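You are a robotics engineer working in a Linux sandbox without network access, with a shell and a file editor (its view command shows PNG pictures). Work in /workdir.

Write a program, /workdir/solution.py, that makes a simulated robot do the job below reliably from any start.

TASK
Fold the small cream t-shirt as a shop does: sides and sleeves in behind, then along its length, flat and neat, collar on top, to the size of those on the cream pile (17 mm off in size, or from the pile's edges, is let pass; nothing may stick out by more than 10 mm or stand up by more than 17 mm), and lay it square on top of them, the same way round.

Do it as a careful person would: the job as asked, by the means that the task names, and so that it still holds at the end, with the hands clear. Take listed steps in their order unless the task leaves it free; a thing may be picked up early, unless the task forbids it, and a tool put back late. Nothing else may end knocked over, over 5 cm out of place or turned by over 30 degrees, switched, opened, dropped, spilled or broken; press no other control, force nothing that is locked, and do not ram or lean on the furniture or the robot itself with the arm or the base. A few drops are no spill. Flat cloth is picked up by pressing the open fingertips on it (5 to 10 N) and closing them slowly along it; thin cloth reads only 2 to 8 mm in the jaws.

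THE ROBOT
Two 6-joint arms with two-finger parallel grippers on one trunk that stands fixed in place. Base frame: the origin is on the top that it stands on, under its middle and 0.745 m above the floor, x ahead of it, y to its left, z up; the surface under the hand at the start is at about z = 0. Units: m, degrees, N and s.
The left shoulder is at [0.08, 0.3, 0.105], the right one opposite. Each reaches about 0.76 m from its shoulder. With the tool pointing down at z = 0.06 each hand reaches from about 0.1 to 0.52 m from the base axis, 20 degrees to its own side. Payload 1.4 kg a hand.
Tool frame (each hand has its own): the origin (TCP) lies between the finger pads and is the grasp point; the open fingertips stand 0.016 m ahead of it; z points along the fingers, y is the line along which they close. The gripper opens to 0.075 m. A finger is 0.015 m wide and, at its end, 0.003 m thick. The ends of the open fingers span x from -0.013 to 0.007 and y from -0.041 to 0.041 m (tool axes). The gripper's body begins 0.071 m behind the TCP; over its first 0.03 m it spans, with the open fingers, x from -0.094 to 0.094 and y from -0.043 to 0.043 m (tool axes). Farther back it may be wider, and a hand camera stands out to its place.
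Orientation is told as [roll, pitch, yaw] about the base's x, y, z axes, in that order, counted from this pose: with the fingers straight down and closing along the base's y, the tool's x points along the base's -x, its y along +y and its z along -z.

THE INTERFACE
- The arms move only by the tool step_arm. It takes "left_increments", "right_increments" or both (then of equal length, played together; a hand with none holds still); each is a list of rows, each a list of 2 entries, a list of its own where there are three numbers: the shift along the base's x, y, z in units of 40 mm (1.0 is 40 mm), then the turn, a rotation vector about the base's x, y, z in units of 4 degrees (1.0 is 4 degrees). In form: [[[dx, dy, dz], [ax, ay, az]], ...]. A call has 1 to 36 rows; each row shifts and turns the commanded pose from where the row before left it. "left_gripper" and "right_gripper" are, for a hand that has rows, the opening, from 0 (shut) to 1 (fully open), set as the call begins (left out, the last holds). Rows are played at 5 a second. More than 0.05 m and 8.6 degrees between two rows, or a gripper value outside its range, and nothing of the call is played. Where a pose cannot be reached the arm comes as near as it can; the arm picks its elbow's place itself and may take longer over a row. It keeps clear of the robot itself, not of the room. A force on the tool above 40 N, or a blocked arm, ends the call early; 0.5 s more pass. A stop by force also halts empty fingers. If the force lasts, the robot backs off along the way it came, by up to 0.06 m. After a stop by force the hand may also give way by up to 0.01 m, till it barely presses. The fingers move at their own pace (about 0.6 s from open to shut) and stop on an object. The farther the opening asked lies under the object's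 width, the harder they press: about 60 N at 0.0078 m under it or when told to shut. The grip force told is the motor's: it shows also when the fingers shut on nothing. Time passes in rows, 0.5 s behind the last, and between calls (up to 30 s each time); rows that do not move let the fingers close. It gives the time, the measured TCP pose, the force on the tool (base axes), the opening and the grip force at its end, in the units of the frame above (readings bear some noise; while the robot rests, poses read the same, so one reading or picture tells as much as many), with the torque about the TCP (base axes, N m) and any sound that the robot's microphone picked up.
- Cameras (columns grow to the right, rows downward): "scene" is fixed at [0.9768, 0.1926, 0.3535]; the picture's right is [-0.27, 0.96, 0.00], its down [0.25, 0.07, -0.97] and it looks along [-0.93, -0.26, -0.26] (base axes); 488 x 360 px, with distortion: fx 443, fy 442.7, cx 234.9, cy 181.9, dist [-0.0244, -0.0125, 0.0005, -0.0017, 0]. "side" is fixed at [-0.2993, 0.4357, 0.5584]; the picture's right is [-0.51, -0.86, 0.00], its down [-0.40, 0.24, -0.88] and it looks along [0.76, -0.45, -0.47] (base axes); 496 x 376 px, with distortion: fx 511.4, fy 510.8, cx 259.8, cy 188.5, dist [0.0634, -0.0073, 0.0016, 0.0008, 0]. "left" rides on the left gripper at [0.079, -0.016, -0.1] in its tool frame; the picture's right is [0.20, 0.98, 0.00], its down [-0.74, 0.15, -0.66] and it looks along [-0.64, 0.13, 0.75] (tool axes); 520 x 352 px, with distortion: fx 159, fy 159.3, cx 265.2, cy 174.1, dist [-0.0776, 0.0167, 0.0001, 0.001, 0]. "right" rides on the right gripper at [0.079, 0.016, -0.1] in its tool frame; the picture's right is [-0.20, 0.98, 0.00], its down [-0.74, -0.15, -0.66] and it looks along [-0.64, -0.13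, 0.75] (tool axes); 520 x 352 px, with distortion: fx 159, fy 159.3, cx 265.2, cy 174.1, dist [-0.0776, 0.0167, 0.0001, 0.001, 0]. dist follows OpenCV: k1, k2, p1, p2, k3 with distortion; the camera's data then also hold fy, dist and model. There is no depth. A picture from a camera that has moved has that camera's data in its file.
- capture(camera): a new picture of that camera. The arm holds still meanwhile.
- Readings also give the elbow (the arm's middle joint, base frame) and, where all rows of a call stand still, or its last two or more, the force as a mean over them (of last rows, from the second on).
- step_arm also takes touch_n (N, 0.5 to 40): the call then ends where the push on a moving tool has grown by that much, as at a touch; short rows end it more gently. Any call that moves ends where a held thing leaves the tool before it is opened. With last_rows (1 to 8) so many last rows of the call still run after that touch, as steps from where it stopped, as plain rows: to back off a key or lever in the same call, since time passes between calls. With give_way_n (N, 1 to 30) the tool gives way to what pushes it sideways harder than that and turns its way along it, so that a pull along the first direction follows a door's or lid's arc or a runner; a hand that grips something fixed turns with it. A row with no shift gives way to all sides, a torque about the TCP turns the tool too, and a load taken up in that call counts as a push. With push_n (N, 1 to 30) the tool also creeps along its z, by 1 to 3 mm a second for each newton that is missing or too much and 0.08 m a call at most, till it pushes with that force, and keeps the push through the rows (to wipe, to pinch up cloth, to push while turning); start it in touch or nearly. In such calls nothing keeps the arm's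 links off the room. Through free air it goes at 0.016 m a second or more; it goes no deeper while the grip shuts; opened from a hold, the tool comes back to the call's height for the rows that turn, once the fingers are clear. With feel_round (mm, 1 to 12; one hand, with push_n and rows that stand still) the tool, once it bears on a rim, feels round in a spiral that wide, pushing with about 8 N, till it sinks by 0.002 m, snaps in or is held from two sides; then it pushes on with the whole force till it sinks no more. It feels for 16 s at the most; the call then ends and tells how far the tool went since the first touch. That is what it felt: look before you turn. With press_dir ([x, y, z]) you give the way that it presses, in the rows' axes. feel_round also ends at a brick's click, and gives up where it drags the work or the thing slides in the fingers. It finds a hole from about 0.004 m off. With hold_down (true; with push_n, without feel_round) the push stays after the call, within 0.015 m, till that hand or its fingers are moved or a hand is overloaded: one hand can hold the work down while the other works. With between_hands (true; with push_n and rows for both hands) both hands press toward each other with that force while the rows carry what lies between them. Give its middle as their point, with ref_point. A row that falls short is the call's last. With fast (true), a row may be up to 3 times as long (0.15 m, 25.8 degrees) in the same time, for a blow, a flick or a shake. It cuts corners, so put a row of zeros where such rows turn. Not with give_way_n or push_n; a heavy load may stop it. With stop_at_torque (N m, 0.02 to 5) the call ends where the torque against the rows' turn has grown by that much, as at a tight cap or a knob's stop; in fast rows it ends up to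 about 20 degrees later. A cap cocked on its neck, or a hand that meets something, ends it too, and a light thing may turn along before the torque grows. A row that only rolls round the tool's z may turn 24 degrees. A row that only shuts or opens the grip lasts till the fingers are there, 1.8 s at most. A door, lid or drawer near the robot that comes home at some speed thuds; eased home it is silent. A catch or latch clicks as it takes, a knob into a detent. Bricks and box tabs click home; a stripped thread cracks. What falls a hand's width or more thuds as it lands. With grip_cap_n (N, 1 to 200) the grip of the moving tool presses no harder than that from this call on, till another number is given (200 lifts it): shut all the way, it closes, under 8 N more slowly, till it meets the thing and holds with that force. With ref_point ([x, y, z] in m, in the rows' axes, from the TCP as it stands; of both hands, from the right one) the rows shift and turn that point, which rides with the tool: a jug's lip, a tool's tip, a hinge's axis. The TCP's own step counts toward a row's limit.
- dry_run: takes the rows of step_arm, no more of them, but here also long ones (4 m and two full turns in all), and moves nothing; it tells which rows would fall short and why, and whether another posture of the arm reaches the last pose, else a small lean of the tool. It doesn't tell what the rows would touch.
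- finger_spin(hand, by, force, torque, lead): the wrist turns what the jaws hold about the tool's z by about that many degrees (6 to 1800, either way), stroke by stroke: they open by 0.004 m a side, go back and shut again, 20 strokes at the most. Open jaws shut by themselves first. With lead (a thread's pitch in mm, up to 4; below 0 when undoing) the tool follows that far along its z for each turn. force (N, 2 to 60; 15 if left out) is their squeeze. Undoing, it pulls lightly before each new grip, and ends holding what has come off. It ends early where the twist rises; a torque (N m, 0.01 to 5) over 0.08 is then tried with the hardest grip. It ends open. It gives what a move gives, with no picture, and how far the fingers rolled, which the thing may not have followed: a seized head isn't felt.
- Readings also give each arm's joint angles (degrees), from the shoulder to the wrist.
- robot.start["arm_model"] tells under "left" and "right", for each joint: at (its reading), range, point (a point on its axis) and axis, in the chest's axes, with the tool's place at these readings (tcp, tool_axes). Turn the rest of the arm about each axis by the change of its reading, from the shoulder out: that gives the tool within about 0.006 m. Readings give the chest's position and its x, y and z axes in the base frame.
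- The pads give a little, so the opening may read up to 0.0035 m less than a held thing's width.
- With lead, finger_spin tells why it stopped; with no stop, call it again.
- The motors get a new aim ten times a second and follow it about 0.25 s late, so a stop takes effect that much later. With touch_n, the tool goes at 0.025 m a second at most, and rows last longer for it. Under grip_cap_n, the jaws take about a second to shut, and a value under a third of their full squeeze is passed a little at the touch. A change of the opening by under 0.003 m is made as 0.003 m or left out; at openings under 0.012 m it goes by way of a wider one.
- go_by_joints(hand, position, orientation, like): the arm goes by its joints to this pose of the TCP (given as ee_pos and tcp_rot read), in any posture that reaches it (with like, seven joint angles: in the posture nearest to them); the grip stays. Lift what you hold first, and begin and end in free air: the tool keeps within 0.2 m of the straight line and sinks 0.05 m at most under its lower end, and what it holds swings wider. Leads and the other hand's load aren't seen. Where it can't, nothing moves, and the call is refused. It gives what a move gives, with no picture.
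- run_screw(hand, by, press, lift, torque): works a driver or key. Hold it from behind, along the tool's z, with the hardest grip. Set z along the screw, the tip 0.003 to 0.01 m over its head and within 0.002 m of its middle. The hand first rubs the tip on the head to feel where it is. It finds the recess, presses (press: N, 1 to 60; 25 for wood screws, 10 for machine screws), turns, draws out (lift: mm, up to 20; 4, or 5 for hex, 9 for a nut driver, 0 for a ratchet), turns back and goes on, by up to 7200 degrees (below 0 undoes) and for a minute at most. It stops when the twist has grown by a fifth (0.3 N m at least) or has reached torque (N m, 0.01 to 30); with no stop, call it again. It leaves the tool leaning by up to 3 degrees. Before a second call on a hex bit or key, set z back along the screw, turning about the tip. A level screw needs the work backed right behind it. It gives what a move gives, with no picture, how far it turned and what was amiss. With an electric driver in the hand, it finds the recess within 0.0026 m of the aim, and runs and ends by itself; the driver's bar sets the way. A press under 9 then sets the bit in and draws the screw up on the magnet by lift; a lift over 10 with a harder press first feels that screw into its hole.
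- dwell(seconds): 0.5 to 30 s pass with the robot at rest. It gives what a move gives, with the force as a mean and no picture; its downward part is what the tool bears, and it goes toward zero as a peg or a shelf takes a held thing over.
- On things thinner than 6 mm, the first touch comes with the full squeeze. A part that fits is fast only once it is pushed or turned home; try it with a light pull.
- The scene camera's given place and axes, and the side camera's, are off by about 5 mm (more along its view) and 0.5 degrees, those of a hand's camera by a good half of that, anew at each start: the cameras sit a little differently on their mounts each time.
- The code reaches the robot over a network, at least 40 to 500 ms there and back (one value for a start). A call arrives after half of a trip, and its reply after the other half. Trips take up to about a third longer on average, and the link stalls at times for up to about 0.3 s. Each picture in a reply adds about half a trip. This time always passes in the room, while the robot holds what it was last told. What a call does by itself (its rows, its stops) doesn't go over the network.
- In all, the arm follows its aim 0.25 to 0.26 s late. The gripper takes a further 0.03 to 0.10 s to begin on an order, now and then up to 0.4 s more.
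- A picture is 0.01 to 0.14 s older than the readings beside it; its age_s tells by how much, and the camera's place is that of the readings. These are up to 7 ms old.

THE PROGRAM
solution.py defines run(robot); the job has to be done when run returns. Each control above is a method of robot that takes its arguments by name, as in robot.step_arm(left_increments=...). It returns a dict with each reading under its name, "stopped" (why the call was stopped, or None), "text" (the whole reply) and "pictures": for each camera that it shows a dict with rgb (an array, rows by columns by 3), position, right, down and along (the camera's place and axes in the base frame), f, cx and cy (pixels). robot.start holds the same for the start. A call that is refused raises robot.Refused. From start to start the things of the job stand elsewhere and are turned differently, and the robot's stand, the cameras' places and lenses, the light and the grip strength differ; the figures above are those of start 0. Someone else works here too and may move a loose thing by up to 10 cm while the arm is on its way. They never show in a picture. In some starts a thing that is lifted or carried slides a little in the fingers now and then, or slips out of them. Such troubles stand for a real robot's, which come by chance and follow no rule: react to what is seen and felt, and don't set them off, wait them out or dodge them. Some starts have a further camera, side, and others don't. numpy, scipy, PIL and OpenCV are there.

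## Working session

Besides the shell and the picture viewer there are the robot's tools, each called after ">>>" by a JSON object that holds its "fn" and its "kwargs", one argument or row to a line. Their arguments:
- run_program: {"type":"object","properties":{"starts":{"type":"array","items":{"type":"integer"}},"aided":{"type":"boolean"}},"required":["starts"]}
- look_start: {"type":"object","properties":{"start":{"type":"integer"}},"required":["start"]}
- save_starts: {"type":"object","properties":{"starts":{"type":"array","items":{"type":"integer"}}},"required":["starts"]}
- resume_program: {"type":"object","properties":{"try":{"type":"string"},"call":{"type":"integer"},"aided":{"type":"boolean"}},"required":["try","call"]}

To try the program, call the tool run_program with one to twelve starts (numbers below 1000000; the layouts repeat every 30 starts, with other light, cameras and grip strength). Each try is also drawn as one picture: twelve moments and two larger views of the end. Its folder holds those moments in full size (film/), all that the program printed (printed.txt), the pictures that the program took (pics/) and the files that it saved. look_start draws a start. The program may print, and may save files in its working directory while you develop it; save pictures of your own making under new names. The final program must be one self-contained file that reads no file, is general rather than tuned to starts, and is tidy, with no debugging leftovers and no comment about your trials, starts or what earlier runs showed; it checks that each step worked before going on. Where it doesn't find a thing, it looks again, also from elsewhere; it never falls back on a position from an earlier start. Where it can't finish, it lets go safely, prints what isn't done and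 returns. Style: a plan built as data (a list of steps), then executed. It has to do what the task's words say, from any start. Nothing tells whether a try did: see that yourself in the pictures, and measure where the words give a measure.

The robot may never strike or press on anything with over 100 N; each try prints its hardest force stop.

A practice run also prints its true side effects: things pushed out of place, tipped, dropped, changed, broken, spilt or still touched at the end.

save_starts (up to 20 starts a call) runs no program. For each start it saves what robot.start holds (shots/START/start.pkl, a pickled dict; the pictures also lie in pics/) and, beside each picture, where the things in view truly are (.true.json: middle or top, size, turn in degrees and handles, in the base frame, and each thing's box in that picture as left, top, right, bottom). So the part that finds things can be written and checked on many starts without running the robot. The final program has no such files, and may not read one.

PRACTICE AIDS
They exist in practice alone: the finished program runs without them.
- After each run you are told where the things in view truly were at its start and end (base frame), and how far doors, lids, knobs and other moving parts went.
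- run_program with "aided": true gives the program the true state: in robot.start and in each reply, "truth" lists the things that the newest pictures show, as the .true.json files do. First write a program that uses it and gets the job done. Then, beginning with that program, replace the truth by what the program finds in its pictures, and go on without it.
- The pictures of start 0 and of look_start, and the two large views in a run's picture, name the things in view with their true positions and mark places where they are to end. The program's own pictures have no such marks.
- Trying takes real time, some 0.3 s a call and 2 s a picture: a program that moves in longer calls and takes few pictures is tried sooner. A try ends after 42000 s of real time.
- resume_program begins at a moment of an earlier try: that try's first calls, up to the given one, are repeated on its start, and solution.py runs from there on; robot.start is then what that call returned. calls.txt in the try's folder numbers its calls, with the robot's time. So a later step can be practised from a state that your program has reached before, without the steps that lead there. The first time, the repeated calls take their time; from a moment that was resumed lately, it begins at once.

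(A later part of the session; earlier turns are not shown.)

```bash
cd /workdir && sed -n 1,420p src/p3.py
```

```text
# -------------------------------------------------------------------- motion

class Rig:
    """Moves the arms along joint paths, always onward from where they are read to be."""

    TRAIL = np.radians([0.3, 0.8, 0.95, 0.75, 0.6, 0.55])
    ROW_TIME, MOST_ROWS = 0.2, 36
    ROW_UNITS, LONGEST_ROW = np.array([0.04, np.radians(4)]), np.array([0.048, np.radians(8.3)])

    def __init__(self, robot):
        self.robot = robot
        self.arms = [Arm(robot.start, side) for side in SIDES]
        self.trailing = np.zeros((2, 6))
        self.read(robot.start)
        self.mounts, self.lens_shifts = {}, {side: [] for side in SIDES}
        for side, (tcp, tool) in zip(SIDES, self.poses):
            picture = robot.start["pictures"].get(side) or robot.capture(camera=side)["pictures"][side]
            axes = np.column_stack([picture[name] for name in ("right", "down", "along")])
            self.mounts[side] = tool.T @ (picture["position"] - tcp), tool.T @ axes

    def read(self, reply):
        self.reply = reply
        self.poses = [(np.array(reply[side + "_ee_pos"]),
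                       Rotation.from_euler("xyz", reply[side + "_tcp_rot"], degrees=True).as_matrix() @ TOOL_DOWN)
                      for side in SIDES]
        self.q = np.array([arm.angles_for(*pose, np.radians(reply[side + "_joint angles"])[Arm.JOINTS])
                           for side, arm, pose in zip(SIDES, self.arms, self.poses)])
        self.gaps = np.array([reply[side + "_finger_gap"] for side in SIDES])

    def play(self, rows, opening=None, **options):
        """Play {side: rows of (shift in m, turn in rad)}; opening is the gap in m. False if it was cut short."""
        steps = np.array(list(rows.values()), float)
        parts = (np.linalg.norm(steps, axis=-1) / self.LONGEST_ROW).max((0, 2)).astype(int) + 1
        steps = np.repeat(steps / parts[:, None, None], parts, 1) / self.ROW_UNITS[:, None]
        for first in range(0, steps.shape[1], self.MOST_ROWS):
            call = dict(options)
            for side, own in zip(rows, steps):
                call[side + "_increments"] = own[first:first + self.MOST_ROWS].tolist()
                if opening is not None:
                    call[side + "_gripper"] = min(1.0, opening / FULL_GAP)
            self.read(self.robot.step_arm(**call))
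            if self.reply["stopped"] or "out of reach" in self.reply["text"]:
                return False
        return True

    def hold(self, count, sides=SIDES, **options):
        return self.play({side: np.zeros((count, 2, 3)) for side in sides}, **options)

    def rise(self, height, sides=SIDES):
        """Straight up, which also takes back the depth that a push has left in the command."""
        before = self.q
        self.play({side: [[height / 3 * UP, np.zeros(3)]] * 3 for side in sides})
        self.trailing = np.where(np.abs(self.q - before) > 0.002, np.sign(self.q - before), self.trailing)

    def follow(self, path, speed=0.2, settle=0, **options):
        """Go through the postures of path, easing in and out and leading each joint by its friction."""
        path = np.concatenate([[self.q], path])
        tcps = np.stack([arm.chain(path[:, k])[0] for k, arm in enumerate(self.arms)], 1)
        times = np.maximum(np.linalg.norm(np.diff(tcps, axis=0), axis=-1).max(1) / speed,
                           np.abs(np.diff(path, axis=0)).max((1, 2)) / 0.6)
        times = np.r_[0, np.cumsum(times + 1e-3)]
        pace = np.convolve(np.ones(int(np.ceil(times[-1] / self.ROW_TIME))), [1, 1])
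        moments = np.r_[0, np.cumsum(pace) / pace.sum() * times[-1], [times[-1]] * settle]
        postures = np.apply_along_axis(lambda angles: np.interp(moments, times, angles), 0, path)
        commands = [postures[0] + self.TRAIL * self.trailing]
        for posture, change in zip(postures[1:], np.diff(postures, axis=0)):
            self.trailing = np.clip(self.trailing + change / 0.002, -1, 1)
            commands.append(posture + self.TRAIL * self.trailing)
        rows = {}
        for k, (side, arm) in enumerate(zip(SIDES, self.arms)):
            tcp, tool = arm.chain(np.array(commands)[:, k])[:2]
            rows[side] = np.stack([np.diff(tcp, axis=0), turn_between(tool[:-1], tool[1:])], 1)
        return self.play(rows, **options)

    def view(self, side):
        k = SIDES.index(side)
        picture = self.robot.capture(camera=side)["pictures"][side]
        offset, axes = self.mounts[side]
        tool = np.column_stack([picture[name] for name in ("right", "down", "along")]) @ axes.T
        tool = Rotation.from_matrix(tool).as_matrix()
        tcp = picture["position"] - tool @ offset
        view = View(picture, side, self.arms[k].angles_for(tcp, tool, self.q[k]), tcp, tool, self.gaps[k])
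        shift = view.lens_shift() if view.gap > 0.02 else None
        if shift is not None:
            self.lens_shifts[side].append(shift)
        if self.lens_shifts[side]:
            view.read_place += tool @ np.median(self.lens_shifts[side], 0)
        view.obstacles = self.arms[1 - k].balls(self.arms[1 - k].chain(self.q[1 - k]))
        return view


# --------------------------------------------------------------------- folds

# A place to pinch, the line of the fold through it, the way out over the folded edge, and the fingers' point there.
Spot = namedtuple("Spot", "place ridge outward point", defaults=[FINGERTIP])


class Fold:
    """What the two-handed moves have in common."""

    # The gap to which the fingers let go, and their way off the cloth: back along themselves, outward and up.
    RELEASE, RETREAT = 0.028, ((0.03, 0.008, 0.004), (0.04, 0.008, 0.04))
    slide = 0.0


class SideFold(Fold):
    """How the two hands fold one side of the shirt in behind."""

    OPENING, THINNEST, TWIST, UPRIGHT, PINCH_LEAN = 0.045, 0.0024, 0.3, 0.6, 0
    ALONG, LIFTS = (0.04, 0.405), (0.175, 0.12)
    ACROSS = ((0.086, 0.089), (0.091, 0.089))
    LEAN, SLIDE, BOW, COLLAR_AT, MOST_SHIFT = 30, 0.0195, 0.14, 0.64, 0.1

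    def __init__(self, shirt, side, hands, edge=None):
        """hands are those for the collar and the hem; edge is a line (y at x = 0.4, slope) to draw the fold to."""
        self.shirt, self.side, self.hands, self.edge = shirt, side, hands, edge
        self.slide, self.bow = (self.SLIDE, self.BOW) if shirt.folded else (0.0, 0.0)

    def spots(self):
        shirt = self.shirt
        places = shirt.warp(np.column_stack([self.side * np.array(self.ACROSS[len(shirt.folded)]), self.ALONG]), 0.003)
        return {hand: Spot(place, shirt.along, self.side * shirt.across) for hand, place in zip(self.hands, places)}

    def ends(self, spots):
        """Where the pinched places come to lie."""
        if self.edge is None:
            shift = np.clip(self.COLLAR_AT - self.shirt.values[0], 0, self.MOST_SHIFT) * (self.shirt.along[0] < 0)
            return {hand: spot._replace(place=spot.place - shift * spot.ridge) for hand, spot in spots.items()}
        places = np.array([spots[hand].place for hand in self.hands])
        middle, (_, ridge, outward, _) = places.mean(0), spots[self.hands[0]]
        y, slope = self.edge
        distance = max(0.0, (y + slope * (middle[0] - 0.4) - middle[1]) / outward[1])
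        swing = turn(UP * np.clip(np.arctan(slope) - np.arctan(ridge[1] / ridge[0]), -2 * distance, 2 * distance))
        return {hand: Spot(middle + distance * outward + swing @ (place - middle), swing @ ridge, swing @ outward,
                           spots[hand].point)
                for hand, place in zip(self.hands, places)}

    def waypoints(self, spots):
        """Up and inward till the side hangs, then down and outward over it."""
        def raised(up, inward, **options):
            return {hand: grip_goal(spots[hand].place + lift * (up * UP - inward * spots[hand].outward), *spots[hand][1:], **options)
                    for hand, lift in zip(self.hands, self.LIFTS)}

        laid = {hand: grip_goal(spot.place + 0.012 * UP, *spot[1:], self.LEAN) for hand, spot in self.ends(spots).items()}
        return [raised(0.5, 0.5 - 2 * self.bow, slack=0.006), raised(1.0, 1.0 - self.bow / 2, slack=0.004),
                raised(0.55, 0.55 - self.bow / 2, slack=0.004), raised(0.12, 0.12, slack=0.003, lean=self.LEAN / 2), laid]


class CrossHold(Fold):
    """How the two hands hold the strip side by side, on a line across it."""

    OPENING, THINNEST, TWIST, UPRIGHT, PINCH_LEAN = 0.052, 0.004, 0.05, 0.25, 0
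    INSET, STRETCH, APART = 0.027, 0.003, 0.012
    # Where the line lies, and whether the hem (1) or the collar (-1) is outward of it.
    LINE, OUTWARD = 0.0, 1
    # The fingers' way: distance outward, height, lean and slack.
    WAY = ()

    def __init__(self, shirt):
        self.shirt = shirt

    def spots(self):
        shirt = self.shirt
        collar, middle, hem = (shirt.midway(along) + 0.008 * UP for along in (0.02, self.LINE, Shirt.LENGTH - 0.02))
        way = unit(hem - collar)
        half = (shirt.edge(1, self.LINE) + shirt.edge(-1, self.LINE)) / 2 - self.INSET
        ridge = np.cross(UP, way) * np.sign(way[0])
        return {side: Spot(middle + sign * half * ridge, ridge, self.OUTWARD * way) for side, sign in zip(SIDES, (1, -1))}

    def pair(self, spots, middle, ridge, outward, **options):
        half = np.linalg.norm(spots["left"].place - spots["right"].place) / 2 + self.STRETCH
        return {side: grip_goal(middle + sign * half * ridge, ridge, outward, spots[side].point, **options)
                for side, sign in zip(SIDES, (1, -1))}

    def waypoints(self, spots):
        start, (_, ridge, outward, _) = (spots["left"].place + spots["right"].place) / 2 * [1, 1, 0], spots["left"]
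        return [self.pair(spots, start + distance * outward + height * UP, ridge, outward, lean=lean, slack=slack)
                for distance, height, lean, slack in self.WAY]


class HemTuck(CrossHold):
    """Turns the hem in behind, lifting so little that the collar half stays flat on the table."""

    LINE, THICKENING = 0.335, (0.0, 0.0)
    WAY = ((-0.035, 0.05, 10, 0.005), (-0.07, 0.1, 30, 0.003), (-0.055, 0.076, 30, 0.003), (-0.02, 0.068, 30, 0.003),
           (0.02, 0.05, 30, 0.003), (0.05, 0.022, 30, 0.002))


class HalfFold(CrossHold):
    """Draws the middle of the strip on over the tucked hem, so that the fold rolls up to the fingers."""

    LINE, OPENING, THICKENING = 0.207, 0.046, (0.012, 0.014)
    WAY = ((0.02, 0.055, 0, 0.005), (0.07, 0.1, 0, 0.004), (0.115, 0.11, 0, 0.004), (0.165, 0.1, 0, 0.004),
           (0.21, 0.06, 10, 0.003), (0.24, 0.02, 25, 0.002))


class Transfer(Fold):
    """Carries the folded shirt by its sides, a finger slid under each, and lays it on the pile."""

    OPENING, THINNEST, TWIST = 0.06, 0.0052, 0.5
    LEAN, LINE, BITE, SLACK, NECK = 64, 0.108, 0.02, 0.003, 0.104
    RELEASE, RETREAT = 0.024, ((0.03, 0.014, -0.004), (0.045, 0.024, 0.035))
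    LIFT = ((0.055, 0.006), (0.13, 0.01))
    # The way down on to the pile, away from the robot: distance still to go, height and slack.
    SWEEP = ((0.045, 0.115, 0.012), (0.045, 0.09, 0.008), (0.03, 0.068, 0.005), (0.01, 0.05, 0.003), (-0.002, 0.038, 0.002),
             (0.0, 0.02, 0.0015))

    def __init__(self, shirt, pile):
        self.shirt, self.pile = shirt, pile

    def spots(self):
        shirt = self.shirt
        way = unit(shirt.midway(shirt.extent) - shirt.midway(0.02))
        half = (shirt.edge(1, self.LINE) + shirt.edge(-1, self.LINE)) / 2
        left = np.cross(UP, way) * np.sign(way[0])
        return {side: Spot(shirt.midway(self.LINE) + sign * half * left, way, sign * left,
                           FINGERTIP + sign * (self.OPENING / 2 + 0.003) * TOOL_Y) for side, sign in zip(SIDES, (1, -1))}

    def beside(self, distance, height):
        """The lower fingertips so far outside the edges."""
        return {side: grip_goal(spot.place + distance * spot.outward + height * UP, *spot[1:], self.LEAN, 0.001, 0.03, 0.07, 0.07)
                for side, spot in self.spots().items()}

    def waypoints(self, spots):
        def pair(middle, slack, swing):
            rot, goals = turn(swing * UP), {}
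            for side, (place, ridge, outward, point) in spots.items():
                offset = (place - self.SLACK * outward - pivot) * [1, 1, 0]
                goals[side] = grip_goal(middle + rot @ offset, rot @ ridge, rot @ outward, point, 50, slack, 0.5, 0.12, 0.1)
            return goals

        pile, way, pivot = self.pile, spots["left"].ridge, self.shirt.midway(self.NECK)
        swing = np.arctan2(np.cross(way, pile.along)[2], way @ pile.along)
        lift = [(pivot + height * UP, slack, 0.0) for height, slack in self.LIFT]
        sweep = [(pile.lay([0, -rest * np.sign(pile.along[0])], pile.top + height), slack, swing)
                 for rest, height, slack in self.SWEEP]
        between = (pivot + sweep[0][0]) / 2 * [1, 1, 0] + (sweep[0][0][2] + 0.008) * UP, np.array([0.03, 0.03, 0.006]), swing / 2
        return [pair(*stage) for stage in [*lift, between, *sweep]]


def whole_way(fold, height=0.0):
    """The waypoints of a fold, from the open fingers at that height over its spots."""
    spots = fold.spots()
    down = {side: grip_goal(spot.place + height * UP, *spot[1:], fold.PINCH_LEAN, slack=0.0007, level=0.015, square=0.12,
                            upright=fold.UPRIGHT) for side, spot in spots.items()}
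    return [down] + fold.waypoints(spots)


# ----------------------------------------------------------------------- job

class Job:
    """The steps of the job."""

    PRESS, GLIDE = 7.0, 3.0
    BERTHS = (0.0, 0.01, 0.02)
    EDGE, SLOPE = 0.05, -0.15

    def __init__(self, robot):
        self.rig = Rig(robot)
        self.world = World(self.rig.arms)
        self.planner = Planner(self.rig.arms)
        self.shirt, self.pile = self.world.shirt, self.world.pile
        self.room = 0.0

    def hands(self):
        """Where the TCPs truly are, and the tools' axes."""
        return [arm.chain(q)[:2] for arm, q in zip(self.planner.true_arms, self.rig.q)]

    def tips(self):
        return np.array([tcp + tool @ FINGERTIP for tcp, tool in self.hands()])

    def travel(self, posture, **options):
        """Through free air to a posture, with a wider berth each time that the way is cut short."""
        for berth in self.BERTHS:
            self.planner.wariness = berth + 0.008
            way = self.planner.transit(self.rig.q, posture, berth / self.BERTHS[-1])
            self.planner.wariness = 0.0
            if self.rig.follow(way, speed=0.22, settle=1, **options):
                return
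        raise Failed("the arms found no free way")

    def carry(self, fold, waypoints, postures, count, **options):
        """Go through the first count of the waypoints, the cloth taut between the hands. Returns what is left."""
        for berth in self.BERTHS:
            self.planner.wariness = berth
            postures = self.planner.solve([{}] + waypoints, np.concatenate([[self.rig.q], postures]), fixed=[0],
                                          twist=fold.TWIST)[0]
            self.planner.wariness = 0.0
            if self.rig.follow(postures[1:count + 1], **options):
                return waypoints[count:], postures[count + 1:]
            halfway = (postures[:count] + postures[1:count + 1]) / 2
            passed = np.abs(halfway - self.rig.q).sum((1, 2)).argmin()
            waypoints, postures, count = waypoints[passed:], postures[passed + 1:], count - passed
        return waypoints[count:], postures[count:]

    def fit(self, views, things):
        shares = [self.world.observe(view, things) for view in views]
        self.planner.true_arms = [self.world.true_arm(side) for side in SIDES]
        return np.array(shares)

    def touch(self, height):
        """Tell the estimate that the lower fingertip of each hand is at that height."""
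        for side, q, gap in zip(SIDES, self.rig.q, self.rig.gaps):
            corners = np.vstack([TIP_CORNERS + sign * (gap / 2 + 0.003) * TOOL_Y for sign in (1, -1)])
            self.world.touch(side, q, corners, height, 0.001)
        self.planner.true_arms = [self.world.true_arm(side) for side in SIDES]

    def look(self, things):
        return self.fit([self.rig.view(side) for side in SIDES], things)

    def look_from(self, goals):
        self.planner.wariness = 0.01
        posture = self.planner.best([goals], near=self.rig.q)[0][0]
        self.travel(posture, opening=FULL_GAP)
        return [self.rig.view(side) for side in SIDES]

    def survey(self):
        views = []
        for left, right in ((0.3, -0.08), (0.08, -0.3)):
            views += self.look_from({side: look_goal(np.array([0.34, y, 0.0]), 0.33, TOOL_X)
                                     for side, y in zip(SIDES, (left, right))})
        pose, _ = search(self.shirt, views)
        self.world.forget(self.world.slots[self.shirt][:3], pose, Shirt.SPREAD[:3])
        self.fit(views, [self.shirt])
        pose, _ = search(self.pile, views, self.shirt.on_print(Shirt.PRINT))
        self.world.forget(self.world.slots[self.pile][:3], pose, Pile.SPREAD[:3])
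        self.keep_clear_of_pile()
        near, far = SIDES[::1 if pose[1] > 0 else -1]
        views = self.look_from({near: look_goal(self.pile.lay([0, 0], 0.0), 0.27, self.pile.across),
                                far: look_goal(self.shirt.lay(Shirt.PRINT, 0.0), 0.22, self.shirt.across)})
        self.fit(views, [self.shirt, self.pile])
        self.shirt.print_image = self.shirt.print_in(views[SIDES.index(far)])
        self.room = room_beyond(self.pile, views[SIDES.index(near)])
        self.keep_clear_of_pile()

    def keep_clear_of_pile(self):
        """The pile is an obstacle, and on its side the room goes on only as far as the table was seen to."""
        reach = max(self.room, Planner.ROOM, np.abs(self.pile.outline()[:, 1]).max() + 0.04)
        self.planner.pile = self.pile
        self.planner.bounds = [-Planner.ROOM, reach] if self.pile.values[1] > 0 else [-reach, Planner.ROOM]

    def pinch(self, fold, postures):
        """Pinch up the cloth at the fold's spots. Returns the spots as they were met, and the postures to go on."""
        def over(height):
            postures[:] = self.planner.solve(whole_way(fold, height), postures, twist=fold.TWIST)[0]
            return postures[0].copy()

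        self.travel(over(0.05), opening=fold.OPENING)
        self.look([self.shirt])
        for height in (0.025, 0.008):
            self.rig.follow([over(height)], speed=0.06, settle=1)
            self.look([self.shirt])
        for _ in range(3):
            spots = fold.spots()
            if max(abs((tip - spots[side].place) @ spots[side].outward) for side, tip in zip(SIDES, self.tips())) < 0.002:
                break
            self.rig.follow([over(0.025), over(0.008)], speed=0.06, settle=1)
            self.look([self.shirt])
        self.rig.hold(8, push_n=self.PRESS, press_dir=[0, 0, -1])
        if isinstance(fold, SideFold):
            self.touch(0.002)
        self.look([self.shirt])
        met = fold.spots()
        for side, (tcp, tool) in zip(SIDES, self.hands()):
            corner = min(TIP_CORNERS, key=lambda point: tool[2] @ point)
            met[side] = met[side]._replace(place=np.r_[(tcp + tool @ corner)[:2], met[side].place[2]], point=corner)
        pressed = self.tips()
        fold.met = dict(met)
        if fold.slide:
            self.rig.play({side: [[-fold.slide / 3 * met[side].outward, np.zeros(3)]] * 3 for side in SIDES},
                          push_n=self.PRESS, press_dir=[0, 0, -1])
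        self.rig.hold(6, push_n=self.PRESS, press_dir=[0, 0, -1], opening=0.0)
        self.rig.rise(0.022)
        for side, shift in zip(SIDES, self.tips() - pressed):
            met[side] = met[side]._replace(place=met[side].place + shift * [1, 1, 0])
        return met, postures[1:]

    def plan_hold(self, hold):
        """The postures beside the edges and along the hold's way."""
        held = {side: Spot(spot.place - hold.BITE * spot.outward, *spot[1:3]) for side, spot in hold.spots().items()}
        return self.planner.best([hold.beside(-hold.BITE, 0.0)] + hold.waypoints(held), hold.TWIST, spins=[0])[0]

    def scoop(self, hold):
        """Slide a finger under each edge and close. Returns the spots as they were met, and the postures to go on."""
        def beside(distance, height):
            return self.planner.solve([hold.beside(distance, height)], postures[:1])[0]

        def lower_tips():
            return np.array([tcp + tool @ edges[side].point for side, (tcp, tool) in zip(SIDES, self.hands())])

        postures, push = self.plan_hold(hold), {"push_n": self.GLIDE, "press_dir": [0, 0, -1]}
        self.travel(beside(0.025, 0.06)[0], opening=hold.OPENING)
        self.look([self.shirt])
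        for height in (0.025, 0.006):
            self.rig.follow(beside(0.02, height), speed=0.06, settle=1)
        self.rig.hold(8, **push)
        self.touch(0.0)
        edges = hold.spots()
        for _ in range(3):
            rest = [hold.BITE + (tip - edges[side].place) @ edges[side].outward for side, tip in zip(SIDES, lower_tips())]
            if max(rest) < 0.004:
                break
            count = int(max(rest) / 0.006) + 1
            self.rig.play({side: [[-way / count * edges[side].outward, np.zeros(3)]] * count for side, way in zip(SIDES, rest)}, **push)
        shifts = (lower_tips() - self.tips()) * [1.5, 1.5, 0.6]
        self.rig.play({side: [[share * shift, np.zeros(3)] for share in (0.4, 0.35, 0.25, 0, 0)] for side, shift in zip(SIDES, shifts)},
                      opening=0.0)
        met = {side: Spot(tip, *edges[side][1:3]) for side, tip in zip(SIDES, self.tips())}
        self.rig.rise(0.02)
        return met, postures[1:]

    def fold_side(self, next_to_pile):
        shirt, toward = self.shirt, np.sign(self.pile.values[1])
        side = int(np.sign(shirt.across[1]) * toward * (1 if next_to_pile else -1))
        edge = (toward * min(self.EDGE, np.abs(self.pile.outline()[:, 1]).min() - 0.07), toward * self.SLOPE)
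        folds = [SideFold(shirt, side, hands, edge if next_to_pile else None) for hands in (SIDES, SIDES[::-1])]
        fold, postures, _ = min(((fold, *self.planner.best(whole_way(fold), fold.TWIST)) for fold in folds), key=lambda plan: plan[2])
        spots, postures = self.pinch(fold, postures)
```

```bash
cd /workdir && sed -n 421,900p src/p3.py; cat src/dev.py; cat build.sh exp.sh src/exp5.py src/none.py
```

```text
        rest = self.carry(fold, fold.waypoints(spots), postures, 2, speed=0.12, settle=1)
        self.carry(fold, *rest, 3, speed=0.1)
        ends = fold.ends(spots)
        self.let_go(fold, ends)
        self.note_fold(fold, fold.met, ends)

    def note_fold(self, fold, spots, ends):
        """Tell the estimate what the fold should have done, then look at what it did."""
        shirt, world, side = self.shirt, self.world, fold.side
        flat = shirt.own(np.array([spots[hand].place for hand in fold.hands]))
        ends = np.array([ends[hand].place + (fold.OPENING / 2 - 0.003) * ends[hand].outward for hand in fold.hands])
        way, own_way = ends[1] - ends[0], flat[1] - flat[0]
        angle = np.arctan2(way[1], way[0]) - np.arctan2(own_way[0], own_way[1])
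        origin = ends[0] - shirt.lay(flat[0], 0.0, (0.0, 0.0, angle))
        slots = world.slots[shirt]
        world.forget(slots[:7], [*origin[:2], angle, 0, 0, 0, 0.003 * (len(shirt.folded) + 1)],
                     [0.015, 0.015, 0.04, 0.006, 0.015, 0.04, 0.003])
        line = np.polyfit(flat[:, 1], side * flat[:, 0], 1)
        shirt.folded.append(side)
        world.forget(slots[Shirt.EDGE[side]], [*np.polyval(line, [0, Shirt.LENGTH]), 0.0], [0.008, 0.008, 0.005])
        for other in shirt.folded[:-1]:
            world.forget(slots[Shirt.EDGE[other]], shirt.values[Shirt.EDGE[other]], [0.008, 0.008, 0.005])
        shirt.retrace()
        self.look_over_shirt()

    def look_over_shirt(self):
        shirt = self.shirt
        sign = np.sign(shirt.across[1])
        views = self.look_from({side: look_goal(shirt.lay([way * sign * 0.1, shirt.extent / 2], 0.0), 0.27, shirt.along)
                                for side, way in zip(SIDES, (1, -1))})
        return self.fit(views, [shirt])

    def let_go(self, fold, spots):
        """Open a little at these spots and draw the fingers off the cloth, outward and up."""
        self.rig.hold(3, list(spots), opening=fold.RELEASE)
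        waypoints = [{} for _ in fold.RETREAT]
        for side, tip, (_, tool) in zip(SIDES, self.tips(), self.hands()):
            aims = [(TOOL_Z, axis, tool[:, 2] @ axis, 0.15) for axis in np.eye(3)] + [(TOOL_Y, tool[:, 0], 0.0, 0.1)]
            for waypoint, (back, out, rise) in zip(waypoints, fold.RETREAT):
                shift = rise * UP + out * spots[side].outward - back * tool[:, 2] if side in spots else 0.0
                waypoint[side] = Goal(FINGERTIP, tip + shift, 0.003, aims)
        self.rig.follow(self.planner.solve(waypoints, np.array([self.rig.q] * len(waypoints)))[0], speed=0.08)

    def fold_across(self, kind):
        fold, shirt = kind(self.shirt), self.shirt
        self.planner.apart = CrossHold.APART
        spots, postures = self.pinch(fold, self.planner.best(whole_way(fold), fold.TWIST)[0])
        rest = self.carry(fold, fold.waypoints(spots), postures, 1, speed=0.08)
        rest = self.carry(fold, *rest, 1, speed=0.08)
        self.carry(fold, *rest, len(rest[0]), speed=0.08, settle=1)
        outward = spots["left"].outward
        self.let_go(fold, spots)
        values = shirt.values.copy()
        values[:2] += (fold.WAY[-1][0] + 0.008) * outward[:2]
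        values[[6, 13]] += fold.THICKENING
        self.world.forget(self.world.slots[shirt], values, [0.015, 0.015, 0.04, 0.005, 0.015, 0.02, 0.004] + [0.004, 0.004, 0.003] * 2 + [0.004])
        shirt.extent = fold.LINE - 0.03
        shirt.retrace()
        self.look_over_shirt()

    def check_pile(self):
        """Look at the pile from the very postures in which the shirt will be laid on it."""
        postures = self.plan_hold(Transfer(self.shirt, self.pile))
        for index in (5, 6):
            self.travel(postures[index], opening=FULL_GAP)
            self.look([self.pile])
        self.keep_clear_of_pile()

    def take_up(self):
        self.held = self.scoop(Transfer(self.shirt, self.pile))

    def lay_on_pile(self):
        fold, (spots, postures) = Transfer(self.shirt, self.pile), self.held
        rest = self.carry(fold, fold.waypoints(spots), postures, 2, speed=0.1, settle=1)
        rest = self.carry(fold, *rest, 2, speed=0.1, settle=3)
        rest = self.carry(fold, *rest, 4, speed=0.08)
        self.carry(fold, *rest, 1, speed=0.05, settle=1)
        left = self.pile.across * np.sign(self.pile.across[1])
        for side, sign in list(zip(SIDES, (1, -1)))[::-1 if self.pile.values[1] > 0 else 1]:
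            self.let_go(fold, {side: spots[side]._replace(outward=sign * left)})

    def inspect(self):
        near, far = SIDES[::1 if self.pile.values[1] > 0 else -1]
        self.look_from({near: look_goal(self.pile.lay([0, 0], 0.0), 0.33, self.pile.across),
                        far: look_goal(np.array([0.34, -0.2 * np.sign(self.pile.values[1]), 0.0]), 0.33, TOOL_Y)})


PLAN = [
    ("find the shirt and the pile", Job.survey, {}),
    ("fold the side next to the pile in behind", Job.fold_side, {"next_to_pile": True}),
    ("fold the other side in behind", Job.fold_side, {"next_to_pile": False}),
    ("turn the hem in behind", Job.fold_across, {"kind": HemTuck}),
    ("fold the shirt in half along its length", Job.fold_across, {"kind": HalfFold}),
    ("look at the pile again", Job.check_pile, {}),
    ("take the shirt up by its shoulders", Job.take_up, {}),
    ("lay the shirt on the pile", Job.lay_on_pile, {}),
    ("check the result", Job.inspect, {}),
]


def run(robot):
    job = Job(robot)
    for index, (name, step, arguments) in enumerate(PLAN):
        step(job, **arguments)


# ================= development only
import os, pickle, time, traceback
np.set_printoptions(precision=1, suppress=True, linewidth=220)
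START = int(os.getcwd().split('start')[-1].split('_')[0]) if 'start' in os.getcwd() else -1
_f = open('log.txt', 'w'); _t0 = time.time(); _J = []; _n = [0]; _views = []; _calls = []; _truth = []
def log(*a): print(*a, file=_f, flush=True)
def _wrap(cls, name, before=None, after=None):
    orig = getattr(cls, name)
    def f(self, *a, **k):
        if before: before(self, *a, **k)
        r = orig(self, *a, **k)
        if after: after(self, r, *a, **k)
        return r
    setattr(cls, name, f); return f
def _snap(tag, cams=('scene', 'side')):
    rig = _J[0].rig
    for c in cams:
        try: r = rig.robot.capture(camera=c)
        except Exception: continue
        _n[0] += 1; cv2.imwrite('s%03d_%s_%s.jpg' % (_n[0], tag, c), r['pictures'][c]['rgb'][:, :, ::-1], [1, 93])
        if 'truth' in r: _truth.append((_n[0], tag, r['truth']))
def _before(rig, rows, **k): _calls.append(dict(q0=rig.q.copy(), pose0=list(rig.poses), trail=rig.trailing.copy(), rows=rows, k=k))
def _play(rig, ok, rows, **k):
    r = rig.reply; j = _J[0]; _calls[-1].update(q1=rig.q.copy(), pose1=list(rig.poses), ok=ok, text=r['text'])
    why = '' if ok else 'CUT %s ' % r['stopped'] + ' / '.join(l for l in r['text'].split('\n') if 'reach' in l or 'stop' in l or 'sound' in l)
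    log('t%.0f w%.0f n%d' % (r['t'], time.time() - _t0, len(next(iter(rows.values())))), *('%s=%s' % (a[:4], b) for a, b in k.items() if a != 'press_dir'), 'tips', *(j.tips() * 1e3), 'gap', rig.gaps * 1e3, 'Fz', *[r[s + '_contact_force'][2] for s in SIDES], why)
_wrap(Rig, 'play', before=_before, after=_play)
def _follow(rig, ok, path, **k):
    j = _J[0]; want = np.array([(lambda c: c[0] + c[1] @ FINGERTIP)(a.chain(q)) for a, q in zip(j.planner.true_arms, path[-1])])
    log('      miss', *((j.tips() - want) * 1e3), 'dq', np.degrees(np.abs(rig.q - path[-1]).max(1)))
    _calls[-1]['path'] = np.array(path)
    if rig.gaps.max() < 0.015 and _step_now[0] > 2: _snap('held')
_wrap(Rig, 'follow', after=_follow)
_wrap(Job, 'let_go', after=lambda j, r, fold, spots: len(spots) == 1 and _snap('gone'))
def _overlay(W, v, things, z=2):
    im = v.lens['rgb']; im = np.clip(im * (235 / np.percentile(im, 97)), 0, 255).astype(np.uint8)[:, :, ::-1]; im = cv2.resize(im, None, fx=z, fy=z, interpolation=cv2.INTER_CUBIC)
    for t in things:
        seen = W.edges(v, t, np.arange(-2, 2.1))[3]
        for p, s in zip(v.project(t.outline()), seen): cv2.circle(im, tuple(np.round((p + .5) * z - .5).astype(int).tolist()), 2, (0, 200, 0) if s else (0, 0, 255), -1)
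        for p in t.marks(v)[1]: cv2.circle(im, tuple(np.round((p + .5) * z - .5).astype(int).tolist()), 3, (255, 255, 0), 1)
    return im
def _obs(W, shares, v, things, **k):
    _n[0] += 1; cv2.imwrite('s%03d_fit_%s.jpg' % (_n[0], v.side), _overlay(W, v, things), [1, 85])
    rot, sh = W.correction(v.side, v.q); tip = rot @ (v.tcp + v.tool @ FINGERTIP) + sh; s = W.shirt.values
    log('   fit%d' % _n[0], v.side[0], np.array(shares) * 100, 'tip own', W.shirt.own(tip) * 1e3, 'z%.1f' % (tip[2] * 1e3), 'marks', len(W.shirt.marks(v)[0]), 'shirt', s[:3] * [1e3, 1e3, 57.3], s[3:] * 1e3 if W.shirt.folded else '', 'pile', W.pile.values * [1e3, 1e3, 57.3, 1e3])
    _views.append(dict(n=_n[0], pic=v.lens, side=v.side, q=v.q, tcp=v.tcp, tool=v.tool, gap=v.gap, place=v.place, axes=v.axes, read_place=v.read_place, obstacles=v.obstacles, shirt=s.copy(), folded=list(W.shirt.folded), pile=W.pile.values.copy()))
_wrap(World, 'observe', after=_obs)
_wrap(Job, '__init__', after=lambda j, r, robot: _J.append(j))
def _top(j, r, goals):
    for v in r:
        j.world.settle(v); _views.append(dict(n=-_n[0], step=_step_now[0], pic=v.lens, side=v.side, q=v.q, tcp=v.tcp, tool=v.tool, gap=v.gap, place=v.place, axes=v.axes, read_place=v.read_place, obstacles=v.obstacles, shirt=j.shirt.values.copy(), folded=list(j.shirt.folded), pile=j.pile.values.copy()))
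_wrap(Job, 'look_from', after=_top); _step_now = [0]; _count = [0]
class _Robot:
    def __init__(s, robot, start): s.robot, s.start, s.Refused = robot, start, robot.Refused
    def __getattr__(s, name):
        def f(**k): _count[0] += 1; return getattr(s.robot, name)(**k)
        return f
def _plain(x):
    if isinstance(x, Spot): return ('Spot', [_plain(y) for y in x])
    if isinstance(x, dict): return {k: _plain(v) for k, v in x.items()}
    if isinstance(x, (list, tuple)): return [_plain(y) for y in x]
    return x
def _unplain(x):
    if isinstance(x, tuple): return Spot(*x[1])
    if isinstance(x, dict): return {k: _unplain(v) for k, v in x.items()}
    if isinstance(x, list): return [_unplain(y) for y in x]
    return x
def _save(j, i):
    W, g = j.world, j.rig
    pickle.dump(dict(start=dict(g.robot.start), mean=W.mean, cov=W.cov, last_q=W.last_q, folded=j.shirt.folded, extent=j.shirt.extent, apart=j.planner.apart, print_image=j.shirt.print_image, trailing=g.trailing, lens=g.lens_shifts, reply={k: v for k, v in g.reply.items() if k != 'pictures'}, room=j.room, count=_count[0], held=_plain(getattr(j, 'held', None))), open('job%d.pkl' % i, 'wb'))
def _load(j, S):
    W, g = j.world, j.rig
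    W.adopt(S['mean']); W.cov, W.last_q, j.shirt.folded, j.shirt.print_image, g.trailing, g.lens_shifts = (S[k] for k in ('cov', 'last_q', 'folded', 'print_image', 'trailing', 'lens'))
    j.shirt.extent = S.get('extent', Shirt.LENGTH); j.planner.apart = S.get('apart', 0); j.room = S.get('room', .475 if abs(j.pile.values[1]) < .32 else .515); j.shirt.retrace(); g.read(S['reply']); j.planner.true_arms = [W.true_arm(s) for s in SIDES]; j.keep_clear_of_pile(); j.held = _unplain(S['held']); _count[0] = S['count']
def _step(i, name, fn):
    def f(job, **k):
        if i < _first[0]: return
        if i > 1: _save(job, i)
        _step_now[0] = i; log('==', i, name, 'call', _count[0]); r = fn(job, **k)
        if fn.__name__ == 'inspect': _snap('end')
        elif fn.__name__.startswith('fold_'): _snap('fold')
        elif fn.__name__ == 'take_up': _snap('grip', ('left', 'right'))
        return r
    return f
PLAN[:] = [(n, _step(i, n, f), a) for i, (n, f, a) in enumerate(PLAN)]
_run = run; _first = [0]; RESUME = None
def run(robot):
    global START
    start = robot.start
    if RESUME:
        S = pickle.load(open('/workdir/runs/%s/job%d.pkl' % RESUME[:2], 'rb')); start = S['start']; _first[0] = RESUME[-1]; START = 'R'
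        _wrap(Job, '__init__', after=lambda j, r, robot: _load(j, S))
    for k, v in VARY.get(START, {}).items(): setattr(globals()[k.split('.')[0]], k.split('.')[1], v)
    log('start', START, RESUME, VARY.get(START))
    for t in start.get('truth', []):
        if 'shirt' in t['name']: log('   truth', {k: v for k, v in t.items() if k in ('centre', 'yaw', 'neck', 'own_corners')})
    try: _run(_Robot(robot, start))
    except Exception: log(traceback.format_exc()); print(traceback.format_exc()[-400:])
    pickle.dump(dict(cams={c: {k: np.array(v) for k, v in p.items() if k != 'rgb'} for c, p in start['pictures'].items()}, views=_views, calls=_calls, truth=_truth, start={k: v for k, v in start.items() if k != 'pictures'}), open('views.pkl', 'wb'))
#!/bin/bash
cd /workdir/src
if [ "$1" = final ]; then cat p1.py p2.py p3.py > ../solution.py; else cat p1.py p2.py p3.py dev.py vary.py > ../solution.py; fi
python -c "import ast;ast.parse(open('/workdir/solution.py').read())"
#!/bin/bash
# exp.sh expfile 'python lines'
cd /workdir/src; { cat p1.py p2.py p3.py dev.py vary.py $1; echo "$2"; } > ../solution.py; python -c "import ast;ast.parse(open('/workdir/solution.py').read())"

# ---- experiment: snapshots after each leg of the cross folds
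def _carry(orig):
    def f(j, fold, waypoints, postures, count, **k):
        if type(fold).__name__ in X.get('fine', ()):
            rest = waypoints, postures
            while count > 0: n = min(2, count); rest = orig(j, fold, *rest, n, **k); count -= n
            return rest
        return orig(j, fold, waypoints, postures, count, **k)
    return f
Job.carry = _carry(Job.carry)
```

```bash
cd /workdir && cat src/vary.py; grep '^==' runs/026_start132/log.txt; cat stage.py hang3.py res.py lg.sh; ./exp.sh exp5.py 'RESUME=("026_start%d"%START,3,3); X=dict(fine=["HemTuck"])'
```

```text
VARY = {}
== 0 find the shirt and the pile call 0
== 1 fold the side next to the pile in behind call 9
== 2 fold the other side in behind call 33
== 3 turn the hem in behind call 57
== 4 fold the shirt in half along its length call 84
== 5 look at the pile again call 112
== 6 take the shirt up by its shoulders call 118
== 7 lay the shirt on the pile call 134
== 8 check the result call 148
# truth after each fold (and at the end), in the frame of the neck and the strip's way
import pickle,sys,numpy as np
for d in sys.argv[1:]:
    D=pickle.load(open(d+'/views.pkl','rb')); last=-9; print(d[5:])
    for n,tag,t in D['truth']:
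        X=[x for x in t if 'neck' in x]
        if not X or tag!='fold' or n==last+1: continue
        last=n; x=X[0]; O=np.array(x['own_corners']); C=np.array(x['corners']); N=np.array(x['neck'])
        o=np.argsort(np.linalg.norm(C-N,axis=1)); al=(C[o[2:]].mean(0)-N)*[1,1,0]; al/=np.linalg.norm(al); M=np.array([np.cross([0,0,1],al),al,[0,0,1]]); g=lambda p:np.round((p-N*[1,1,0])@M.T*1e3).astype(int)
        c=g(C[o])[:,:2]; c=np.vstack([c[:2][np.argsort(c[:2,0])],c[2:][np.argsort(c[2:,0])]]); s=lambda P:' '.join(','.join(map(str,p)) for p in P)
        if np.ptp(c[:,0])<270 or tag=='end': print('  %3d N%s a%.0f top%2.0f corn %s hem %s slv %s'%(n,s([np.round(N[:2]*1e3).astype(int)]),np.degrees(np.arctan2(al[1],al[0]))%360,x['top_z']*1e3,s(c),s(g(O[:2])),s(g(O[2:]))))
import pickle,sys,numpy as np
np.set_printoptions(precision=0,suppress=True,linewidth=220)
for d in sys.argv[1:]:
    D=pickle.load(open(d+'/views.pkl','rb')); pl=max([x for x in D['start']['truth'] if 'folded' in x['name']],key=lambda x:x['centre'][2])
    a=np.radians(pl['yaw']+270); al=np.array([np.cos(a),np.sin(a),0]); M=np.array([np.cross([0,0,1],al),al,[0,0,1]]); c=np.array(pl['centre'])*[1,1,0]; f=lambda p:np.round((np.array(p)-c)@M.T*1e3).astype(int)
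    go=False; last=-9; print(d[5:]); s=lambda P:' '.join(','.join(map(str,p)) for p in P)
    for n,tag,t in D['truth']:
        X=[x for x in t if 'neck' in x]; go|=tag=='grip' or 'ALL' in __import__('os').environ
        if not go or not X or n==last+1 or tag=='grip': continue
        last=n; x=X[0]; C=f(x['corners']); C=C[np.argsort(C[:,1])]; C=np.vstack([C[:2][np.argsort(C[:2,0])],C[2:][np.argsort(C[2:,0])]])
        print('  ',n,'neck',s([f(x['neck'])]),'corn',s(C),'hem',s(f(x['own_corners'][:2])),'top %.0f'%(x['top_z']*1e3))
import pickle,sys,glob,numpy as np
np.set_printoptions(precision=0,suppress=True,linewidth=220)
for d in sys.argv[1:]:
    D=pickle.load(open(d+'/views.pkl','rb'))
    T=[t for t in D['truth'] if t[1]=='end']
    th={(x['name'],x['centre'][2]):x for t in T for x in t[2]}
    if not T: print(d,'no end'); continue
    sh=[x for x in th.values() if 'neck' in x][0]; pl=max([x for x in th.values() if 'folded' in x['name']]+[x for x in D['start']['truth'] if 'folded' in x['name']],key=lambda x:x['centre'][2])
    a=np.radians(pl['yaw']+270); al=np.array([np.cos(a),np.sin(a),0]); ac=np.cross([0,0,1],al); M=np.array([ac,al,[0,0,1]]); c=np.array(pl['centre'])*[1,1,0]; f=lambda p:(np.array(p)-c)@M.T*1e3
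    print(d[5:],'c',f(sh['centre']),'top',sh['top_z'],'neck',f(sh['neck']),'corn',*f(sh['corners']),'own',*f(sh['own_corners']))
#!/bin/bash
# lg.sh run from to : compact log of the moves from the press on
sed -n "/^== $2/,/^== $3/p" runs/${1/s/_start}/log.txt | sed -n '/push/,$p' | sed -E 's/ w[0-9]+ / /; s/pile \[.*//; s/ marks.*shirt/ S/; s/ dq.*//; s/([0-9][0-9])\.[0-9]?/\1/g; s/  +/ /g; s/\[ /[/g; s/ \]/]/g' | awk '/^ miss/{printf "%s",$0;next}{printf "\n%s",$0}' | cut -c1-${4:-210}
```

>>> {"fn": "resume_program", "kwargs": {
  "try": "026_start37",
  "call": 62,
  "aided": true
}}

```text
start 37: the program ran to its end; ended at 218 s after 107 calls; force stops 0; side effects: none; picture: runs/029_start37/film.png
truly, at the start (base frame, m): small cream t-shirt middle [0.381, -0.123, 0.002], its own corners (two of the hem, then the upper outer ends) [[0.127, 0.006, 0.002], [0.177, -0.323, 0.002], [0.532, -0.355, 0.003], [0.456, 0.144, 0.003]], the middle of its top edge [0.582, -0.092, 0.002], 100% lying open; folded cream t-shirt middle [0.358, 0.298, 0.031], turned -99.0 degrees; folded cream t-shirt middle [0.355, 0.284, 0.01], turned -101.0 degrees; desk fan middle [0.602, -0.595, 0.215], turned -20.0 degrees; desk fan speed dial middle [0.578, -0.661, 0.062], turned to 0.0 degrees (shut 0.0, open 120.0); desk fan vanes middle [0.587, -0.635, 0.28], turned to 0.0 degrees (shut 0.0, open 180.0)
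truly, at the end (base frame, m): small cream t-shirt middle [0.345, 0.309, 0.057], its own corners (two of the hem, then the upper outer ends) [[0.446, 0.344, 0.046], [0.396, 0.242, 0.055], [0.403, 0.328, 0.058], [0.369, 0.276, 0.049]], the middle of its top edge [0.452, 0.297, 0.043], 28% lying open; folded cream t-shirt middle [0.358, 0.298, 0.031], turned -99.0 degrees; folded cream t-shirt middle [0.355, 0.284, 0.01], turned -101.0 degrees
truly, parts that move: desk fan speed dial turns from 0 (shut) to 120 (open) degrees: 0 at the start, 0 to 0 on the way, 0 at the end; desk fan vanes turns from 0 (shut) to 180 (open) degrees: 0 at the start, 0 to 0 on the way, 0 at the end
```

```bash
cd /workdir && export OMP_NUM_THREADS=1 OPENBLAS_NUM_THREADS=1; python stage.py runs/026_start37 runs/029_start37; python hang3.py runs/029_start37; python res.py runs/029_start37; ./lg.sh 029s37 6 8 170; cat crop.py top.py; python crop.py v/a.png 4 400 029s37:fold:0 029s37:fold:1 029s37:gone:0 029s37:end:0 029s37:fold:0:scene 029s37:fold:1:scene 029s37:gone:0:scene 029s37:end:0:scene
```

```text
026_start37
   33 N643,-15 a181 top33 corn -78,6 96,10 -81,425 81,418 hem -30,427,2 27,403,2 slv -28,65,5 49,105,1
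   49 N599,-13 a183 top42 corn -77,2 96,16 -82,318 82,330 hem -65,251,2 30,271,2 slv -31,63,5 45,105,1
   65 N347,-16 a184 top46 corn -76,-3 103,19 -86,194 86,211 hem -62,26,4 38,83,2 slv -35,61,17 45,80,12
029_start37
   19 N575,-11 a183 top42 corn -77,1 98,17 -83,317 83,331 hem -64,223,10 36,254,2 slv -31,62,5 45,106,1
   37 N322,-7 a186 top44 corn -76,-4 103,17 -86,200 86,215 hem -39,18,5 46,60,13 slv -33,59,22 32,86,7
029_start37
   47 neck 314,2,94 corn 237,9,122 418,-12,108 265,187,81 445,152,60 hem 265,18,106 375,31,104 top 150
   49 neck -3,-40,119 corn -72,-33,162 101,-38,132 -67,142,113 113,117,100 hem -51,-27,142 53,-4,130 top 186
   51 neck -10,-82,46 corn -78,-89,91 96,-79,58 -82,102,68 99,105,43 hem -55,-77,70 46,-46,59 top 118
   53 neck -8,-85,43 corn -79,-89,74 97,-80,54 -82,103,57 98,106,40 hem -56,-79,54 49,-45,56 top 99
   55 neck -15,-92,43 corn -86,-91,75 86,-84,59 -87,105,53 94,112,46 hem -60,-79,53 48,-46,55 top 98
   57 neck -14,-93,43 corn -91,-96,56 89,-86,56 -92,101,52 94,113,42 hem -59,-80,46 49,-46,55 top 82
   59 neck -14,-93,43 corn -91,-96,56 89,-86,56 -92,101,52 94,113,42 hem -59,-80,46 49,-46,55 top 82
029_start37 c [-9. 15. 57.] top 0.082 neck [-14. -93.  43.] corn [-91. -96.  56.] [-92. 101.  52.] [ 94. 113.  42.] [ 89. -86.  56.] own [-59. -80.  46.] [ 49. -46.  55.] [-37. -40.  58.] [ 20. -14.  49.]

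t188 n8 push=3.0 tips [214 67 39] [214 -119 35] gap [59 59] Fz 3.8 2.5 
t190 n7 push=3.0 tips [222 34 31] [213 -82 30] gap [59 59] Fz 2.4 1.5 
t191 n5 open=0.0 tips [225 43 17] [210 -97 13] gap [5.8 3.5] Fz 2.1 1.0 
t193 n3 tips [221 46 26] [208 -98 27] gap [5.8 3.5] Fz -0.8 -0.6 
== 7 lay the shirt on the pile call 144
t195 n9 tips [223 43 128] [208 -93 128] gap [5.8 3.5] Fz -1.0 -1.8  miss [-4. 0.3 -1.7] [-3.3 -1.7 -0.9]
t200 n21 tips [321 352 147] [291 225 151] gap [5.8 3.5] Fz -1.1 -0.4  miss [-5.2 -5.9 -4.] [-1. -1.3 -1.2]
t202 n7 tips [373 354 82] [340 225 82] gap [5.8 3.5] Fz -0.6 0.4  miss [-1.8 -1. 2.7] [1.4 1.9 2.8]
t204 n5 tips [371 353 63] [337 224 65] gap [5.8 3.5] Fz 1.6 1.6  miss [-1.1 -1.6 1.7] [0.8 0.6 3.2]
t206 n3 open=0.024 tips [373 358 62] [337 223 63] gap [5.8 23] Fz 1.7 1.2 
t208 n7 tips [373 359 62] [330 161 113] gap [5.8 23] Fz 1.7 -0.7  miss [0. 1.4 0.2] [2.1 -2.4 -10]
t209 n3 open=0.024 tips [379 366 57] [329 160 112] gap [23 23] Fz 0.4 0.1 
t211 n7 tips [385 405 132] [329 160 112] gap [23 23] Fz -0.9 -0.2  miss [1.9 1.2 -2.5] [-0.1 -0. 0.]
== 8 check the result call 164
# crop.py out cols size run:tag:index ...  -> crops around the shirt (truth centre) from the fixed cameras
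import sys,glob,pickle,json,cv2,numpy as np
out,cols,size=sys.argv[1],int(sys.argv[2]),int(sys.argv[3]); ims=[]
for spec in sys.argv[4:]:
    run,tag,idx=spec.split(':')[:3]; d='runs/'+run.replace('s','_start'); D=pickle.load(open(d+'/views.pkl','rb'))
    for cam in (spec.split(':')[3:] or ('scene','side')):
        fs=sorted(glob.glob(f'{d}/s*_{tag}_{cam}.jpg'))
        if not fs: continue
        f=fs[int(idx)]; n=int(f.split('/')[-1][1:4]); im=cv2.imread(f)
        T=[x for m,_,t in D['truth'] if abs(m-n)<=1 for x in t if 'neck' in x]; c=np.array(T[0]['centre']); p=D['cams'][cam]
        l=(c-p['position'])@np.array([p['right'],p['down'],p['along']]).T; u=l[:2]/l[2]*p['f']+[p['cx'],p['cy']]; h=(float(__import__('os').environ.get('H',.17)) if tag in('held','end','gone') else .26)*p['f']/l[2]
        s=size/(2*h); im=cv2.warpAffine(im,np.array([[s,0,size/2-s*u[0]],[0,s,size/2-s*u[1]]]),(size,size),flags=cv2.INTER_CUBIC)
        im=np.clip((im/np.percentile(im,99))**.85*250,0,255).astype(np.uint8); cv2.putText(im,f'{run} {n} {tag}',(4,16),0,.5,(0,255,255),1); ims.append(im)
while len(ims)%cols: ims.append(0*ims[0])
cv2.imwrite(out,np.vstack([np.hstack(ims[i:i+cols]) for i in range(0,len(ims),cols)]),[1,88])
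# top.py out cols size run ... -> the end, seen from above by the near hand, in the estimated pile frame; also the strip before the last fold with run:strip
import sys,pickle,glob,cv2,numpy as np
exec(''.join(open('/workdir/src/%s.py'%n).read() for n in ('p1','p2')),globals())
def load(run): return pickle.load(open(glob.glob('/workdir/runs/'+run.replace('s','_start')+'')[0]+'/views.pkl','rb'))
def mk(d):
    v=View(d['pic'],d['side'],d['q'],d['tcp'],d['tool'],d['gap']); v.place,v.axes,v.obstacles=d['place'],d['axes'],d['obstacles']; return v
if __name__=='__main__':
  out,cols,size=sys.argv[1],int(sys.argv[2]),int(sys.argv[3]); ims=[]
  for run in sys.argv[4:]:
    D=load(run.split(':')[0]); V=[d for d in D['views'] if 'step' in d]; V=V[-2:]; P=Pile(); P.values=V[-1]['pile']
    d=min(V,key=lambda d:np.linalg.norm(d['place'][:2]-P.values[:2])); v=mk(d); h=.16
    g=np.stack(np.meshgrid(np.linspace(h,-h,size),np.linspace(-h,h,size)),-1)*[-1,1]; px=v.project(P.lay(g*[-1,1],.052)).astype(np.float32)
    im=cv2.remap(d['pic']['rgb'][:,:,::-1].copy(),px[...,0],px[...,1],cv2.INTER_CUBIC); im=np.clip(im*(240/np.percentile(im,98)),0,255).astype(np.uint8)
    f=lambda p:tuple(np.round((np.array(p)*[-1,1]+h)/(2*h)*size).astype(int).tolist())
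    cv2.rectangle(im,f((-.0945,-.1145)),f((.0945,.1145)),(0,200,0),1); cv2.rectangle(im,f((-.1115,-.1315)),f((.1115,.1315)),(0,0,255),1); cv2.putText(im,run,(4,16),0,.5,(255,255,0),1); ims.append(im)
  while len(ims)%cols: ims.append(0*ims[0])
  cv2.imwrite(out,np.vstack([np.hstack(ims[i:i+cols]) for i in range(0,len(ims),cols)]),[1,88])
```

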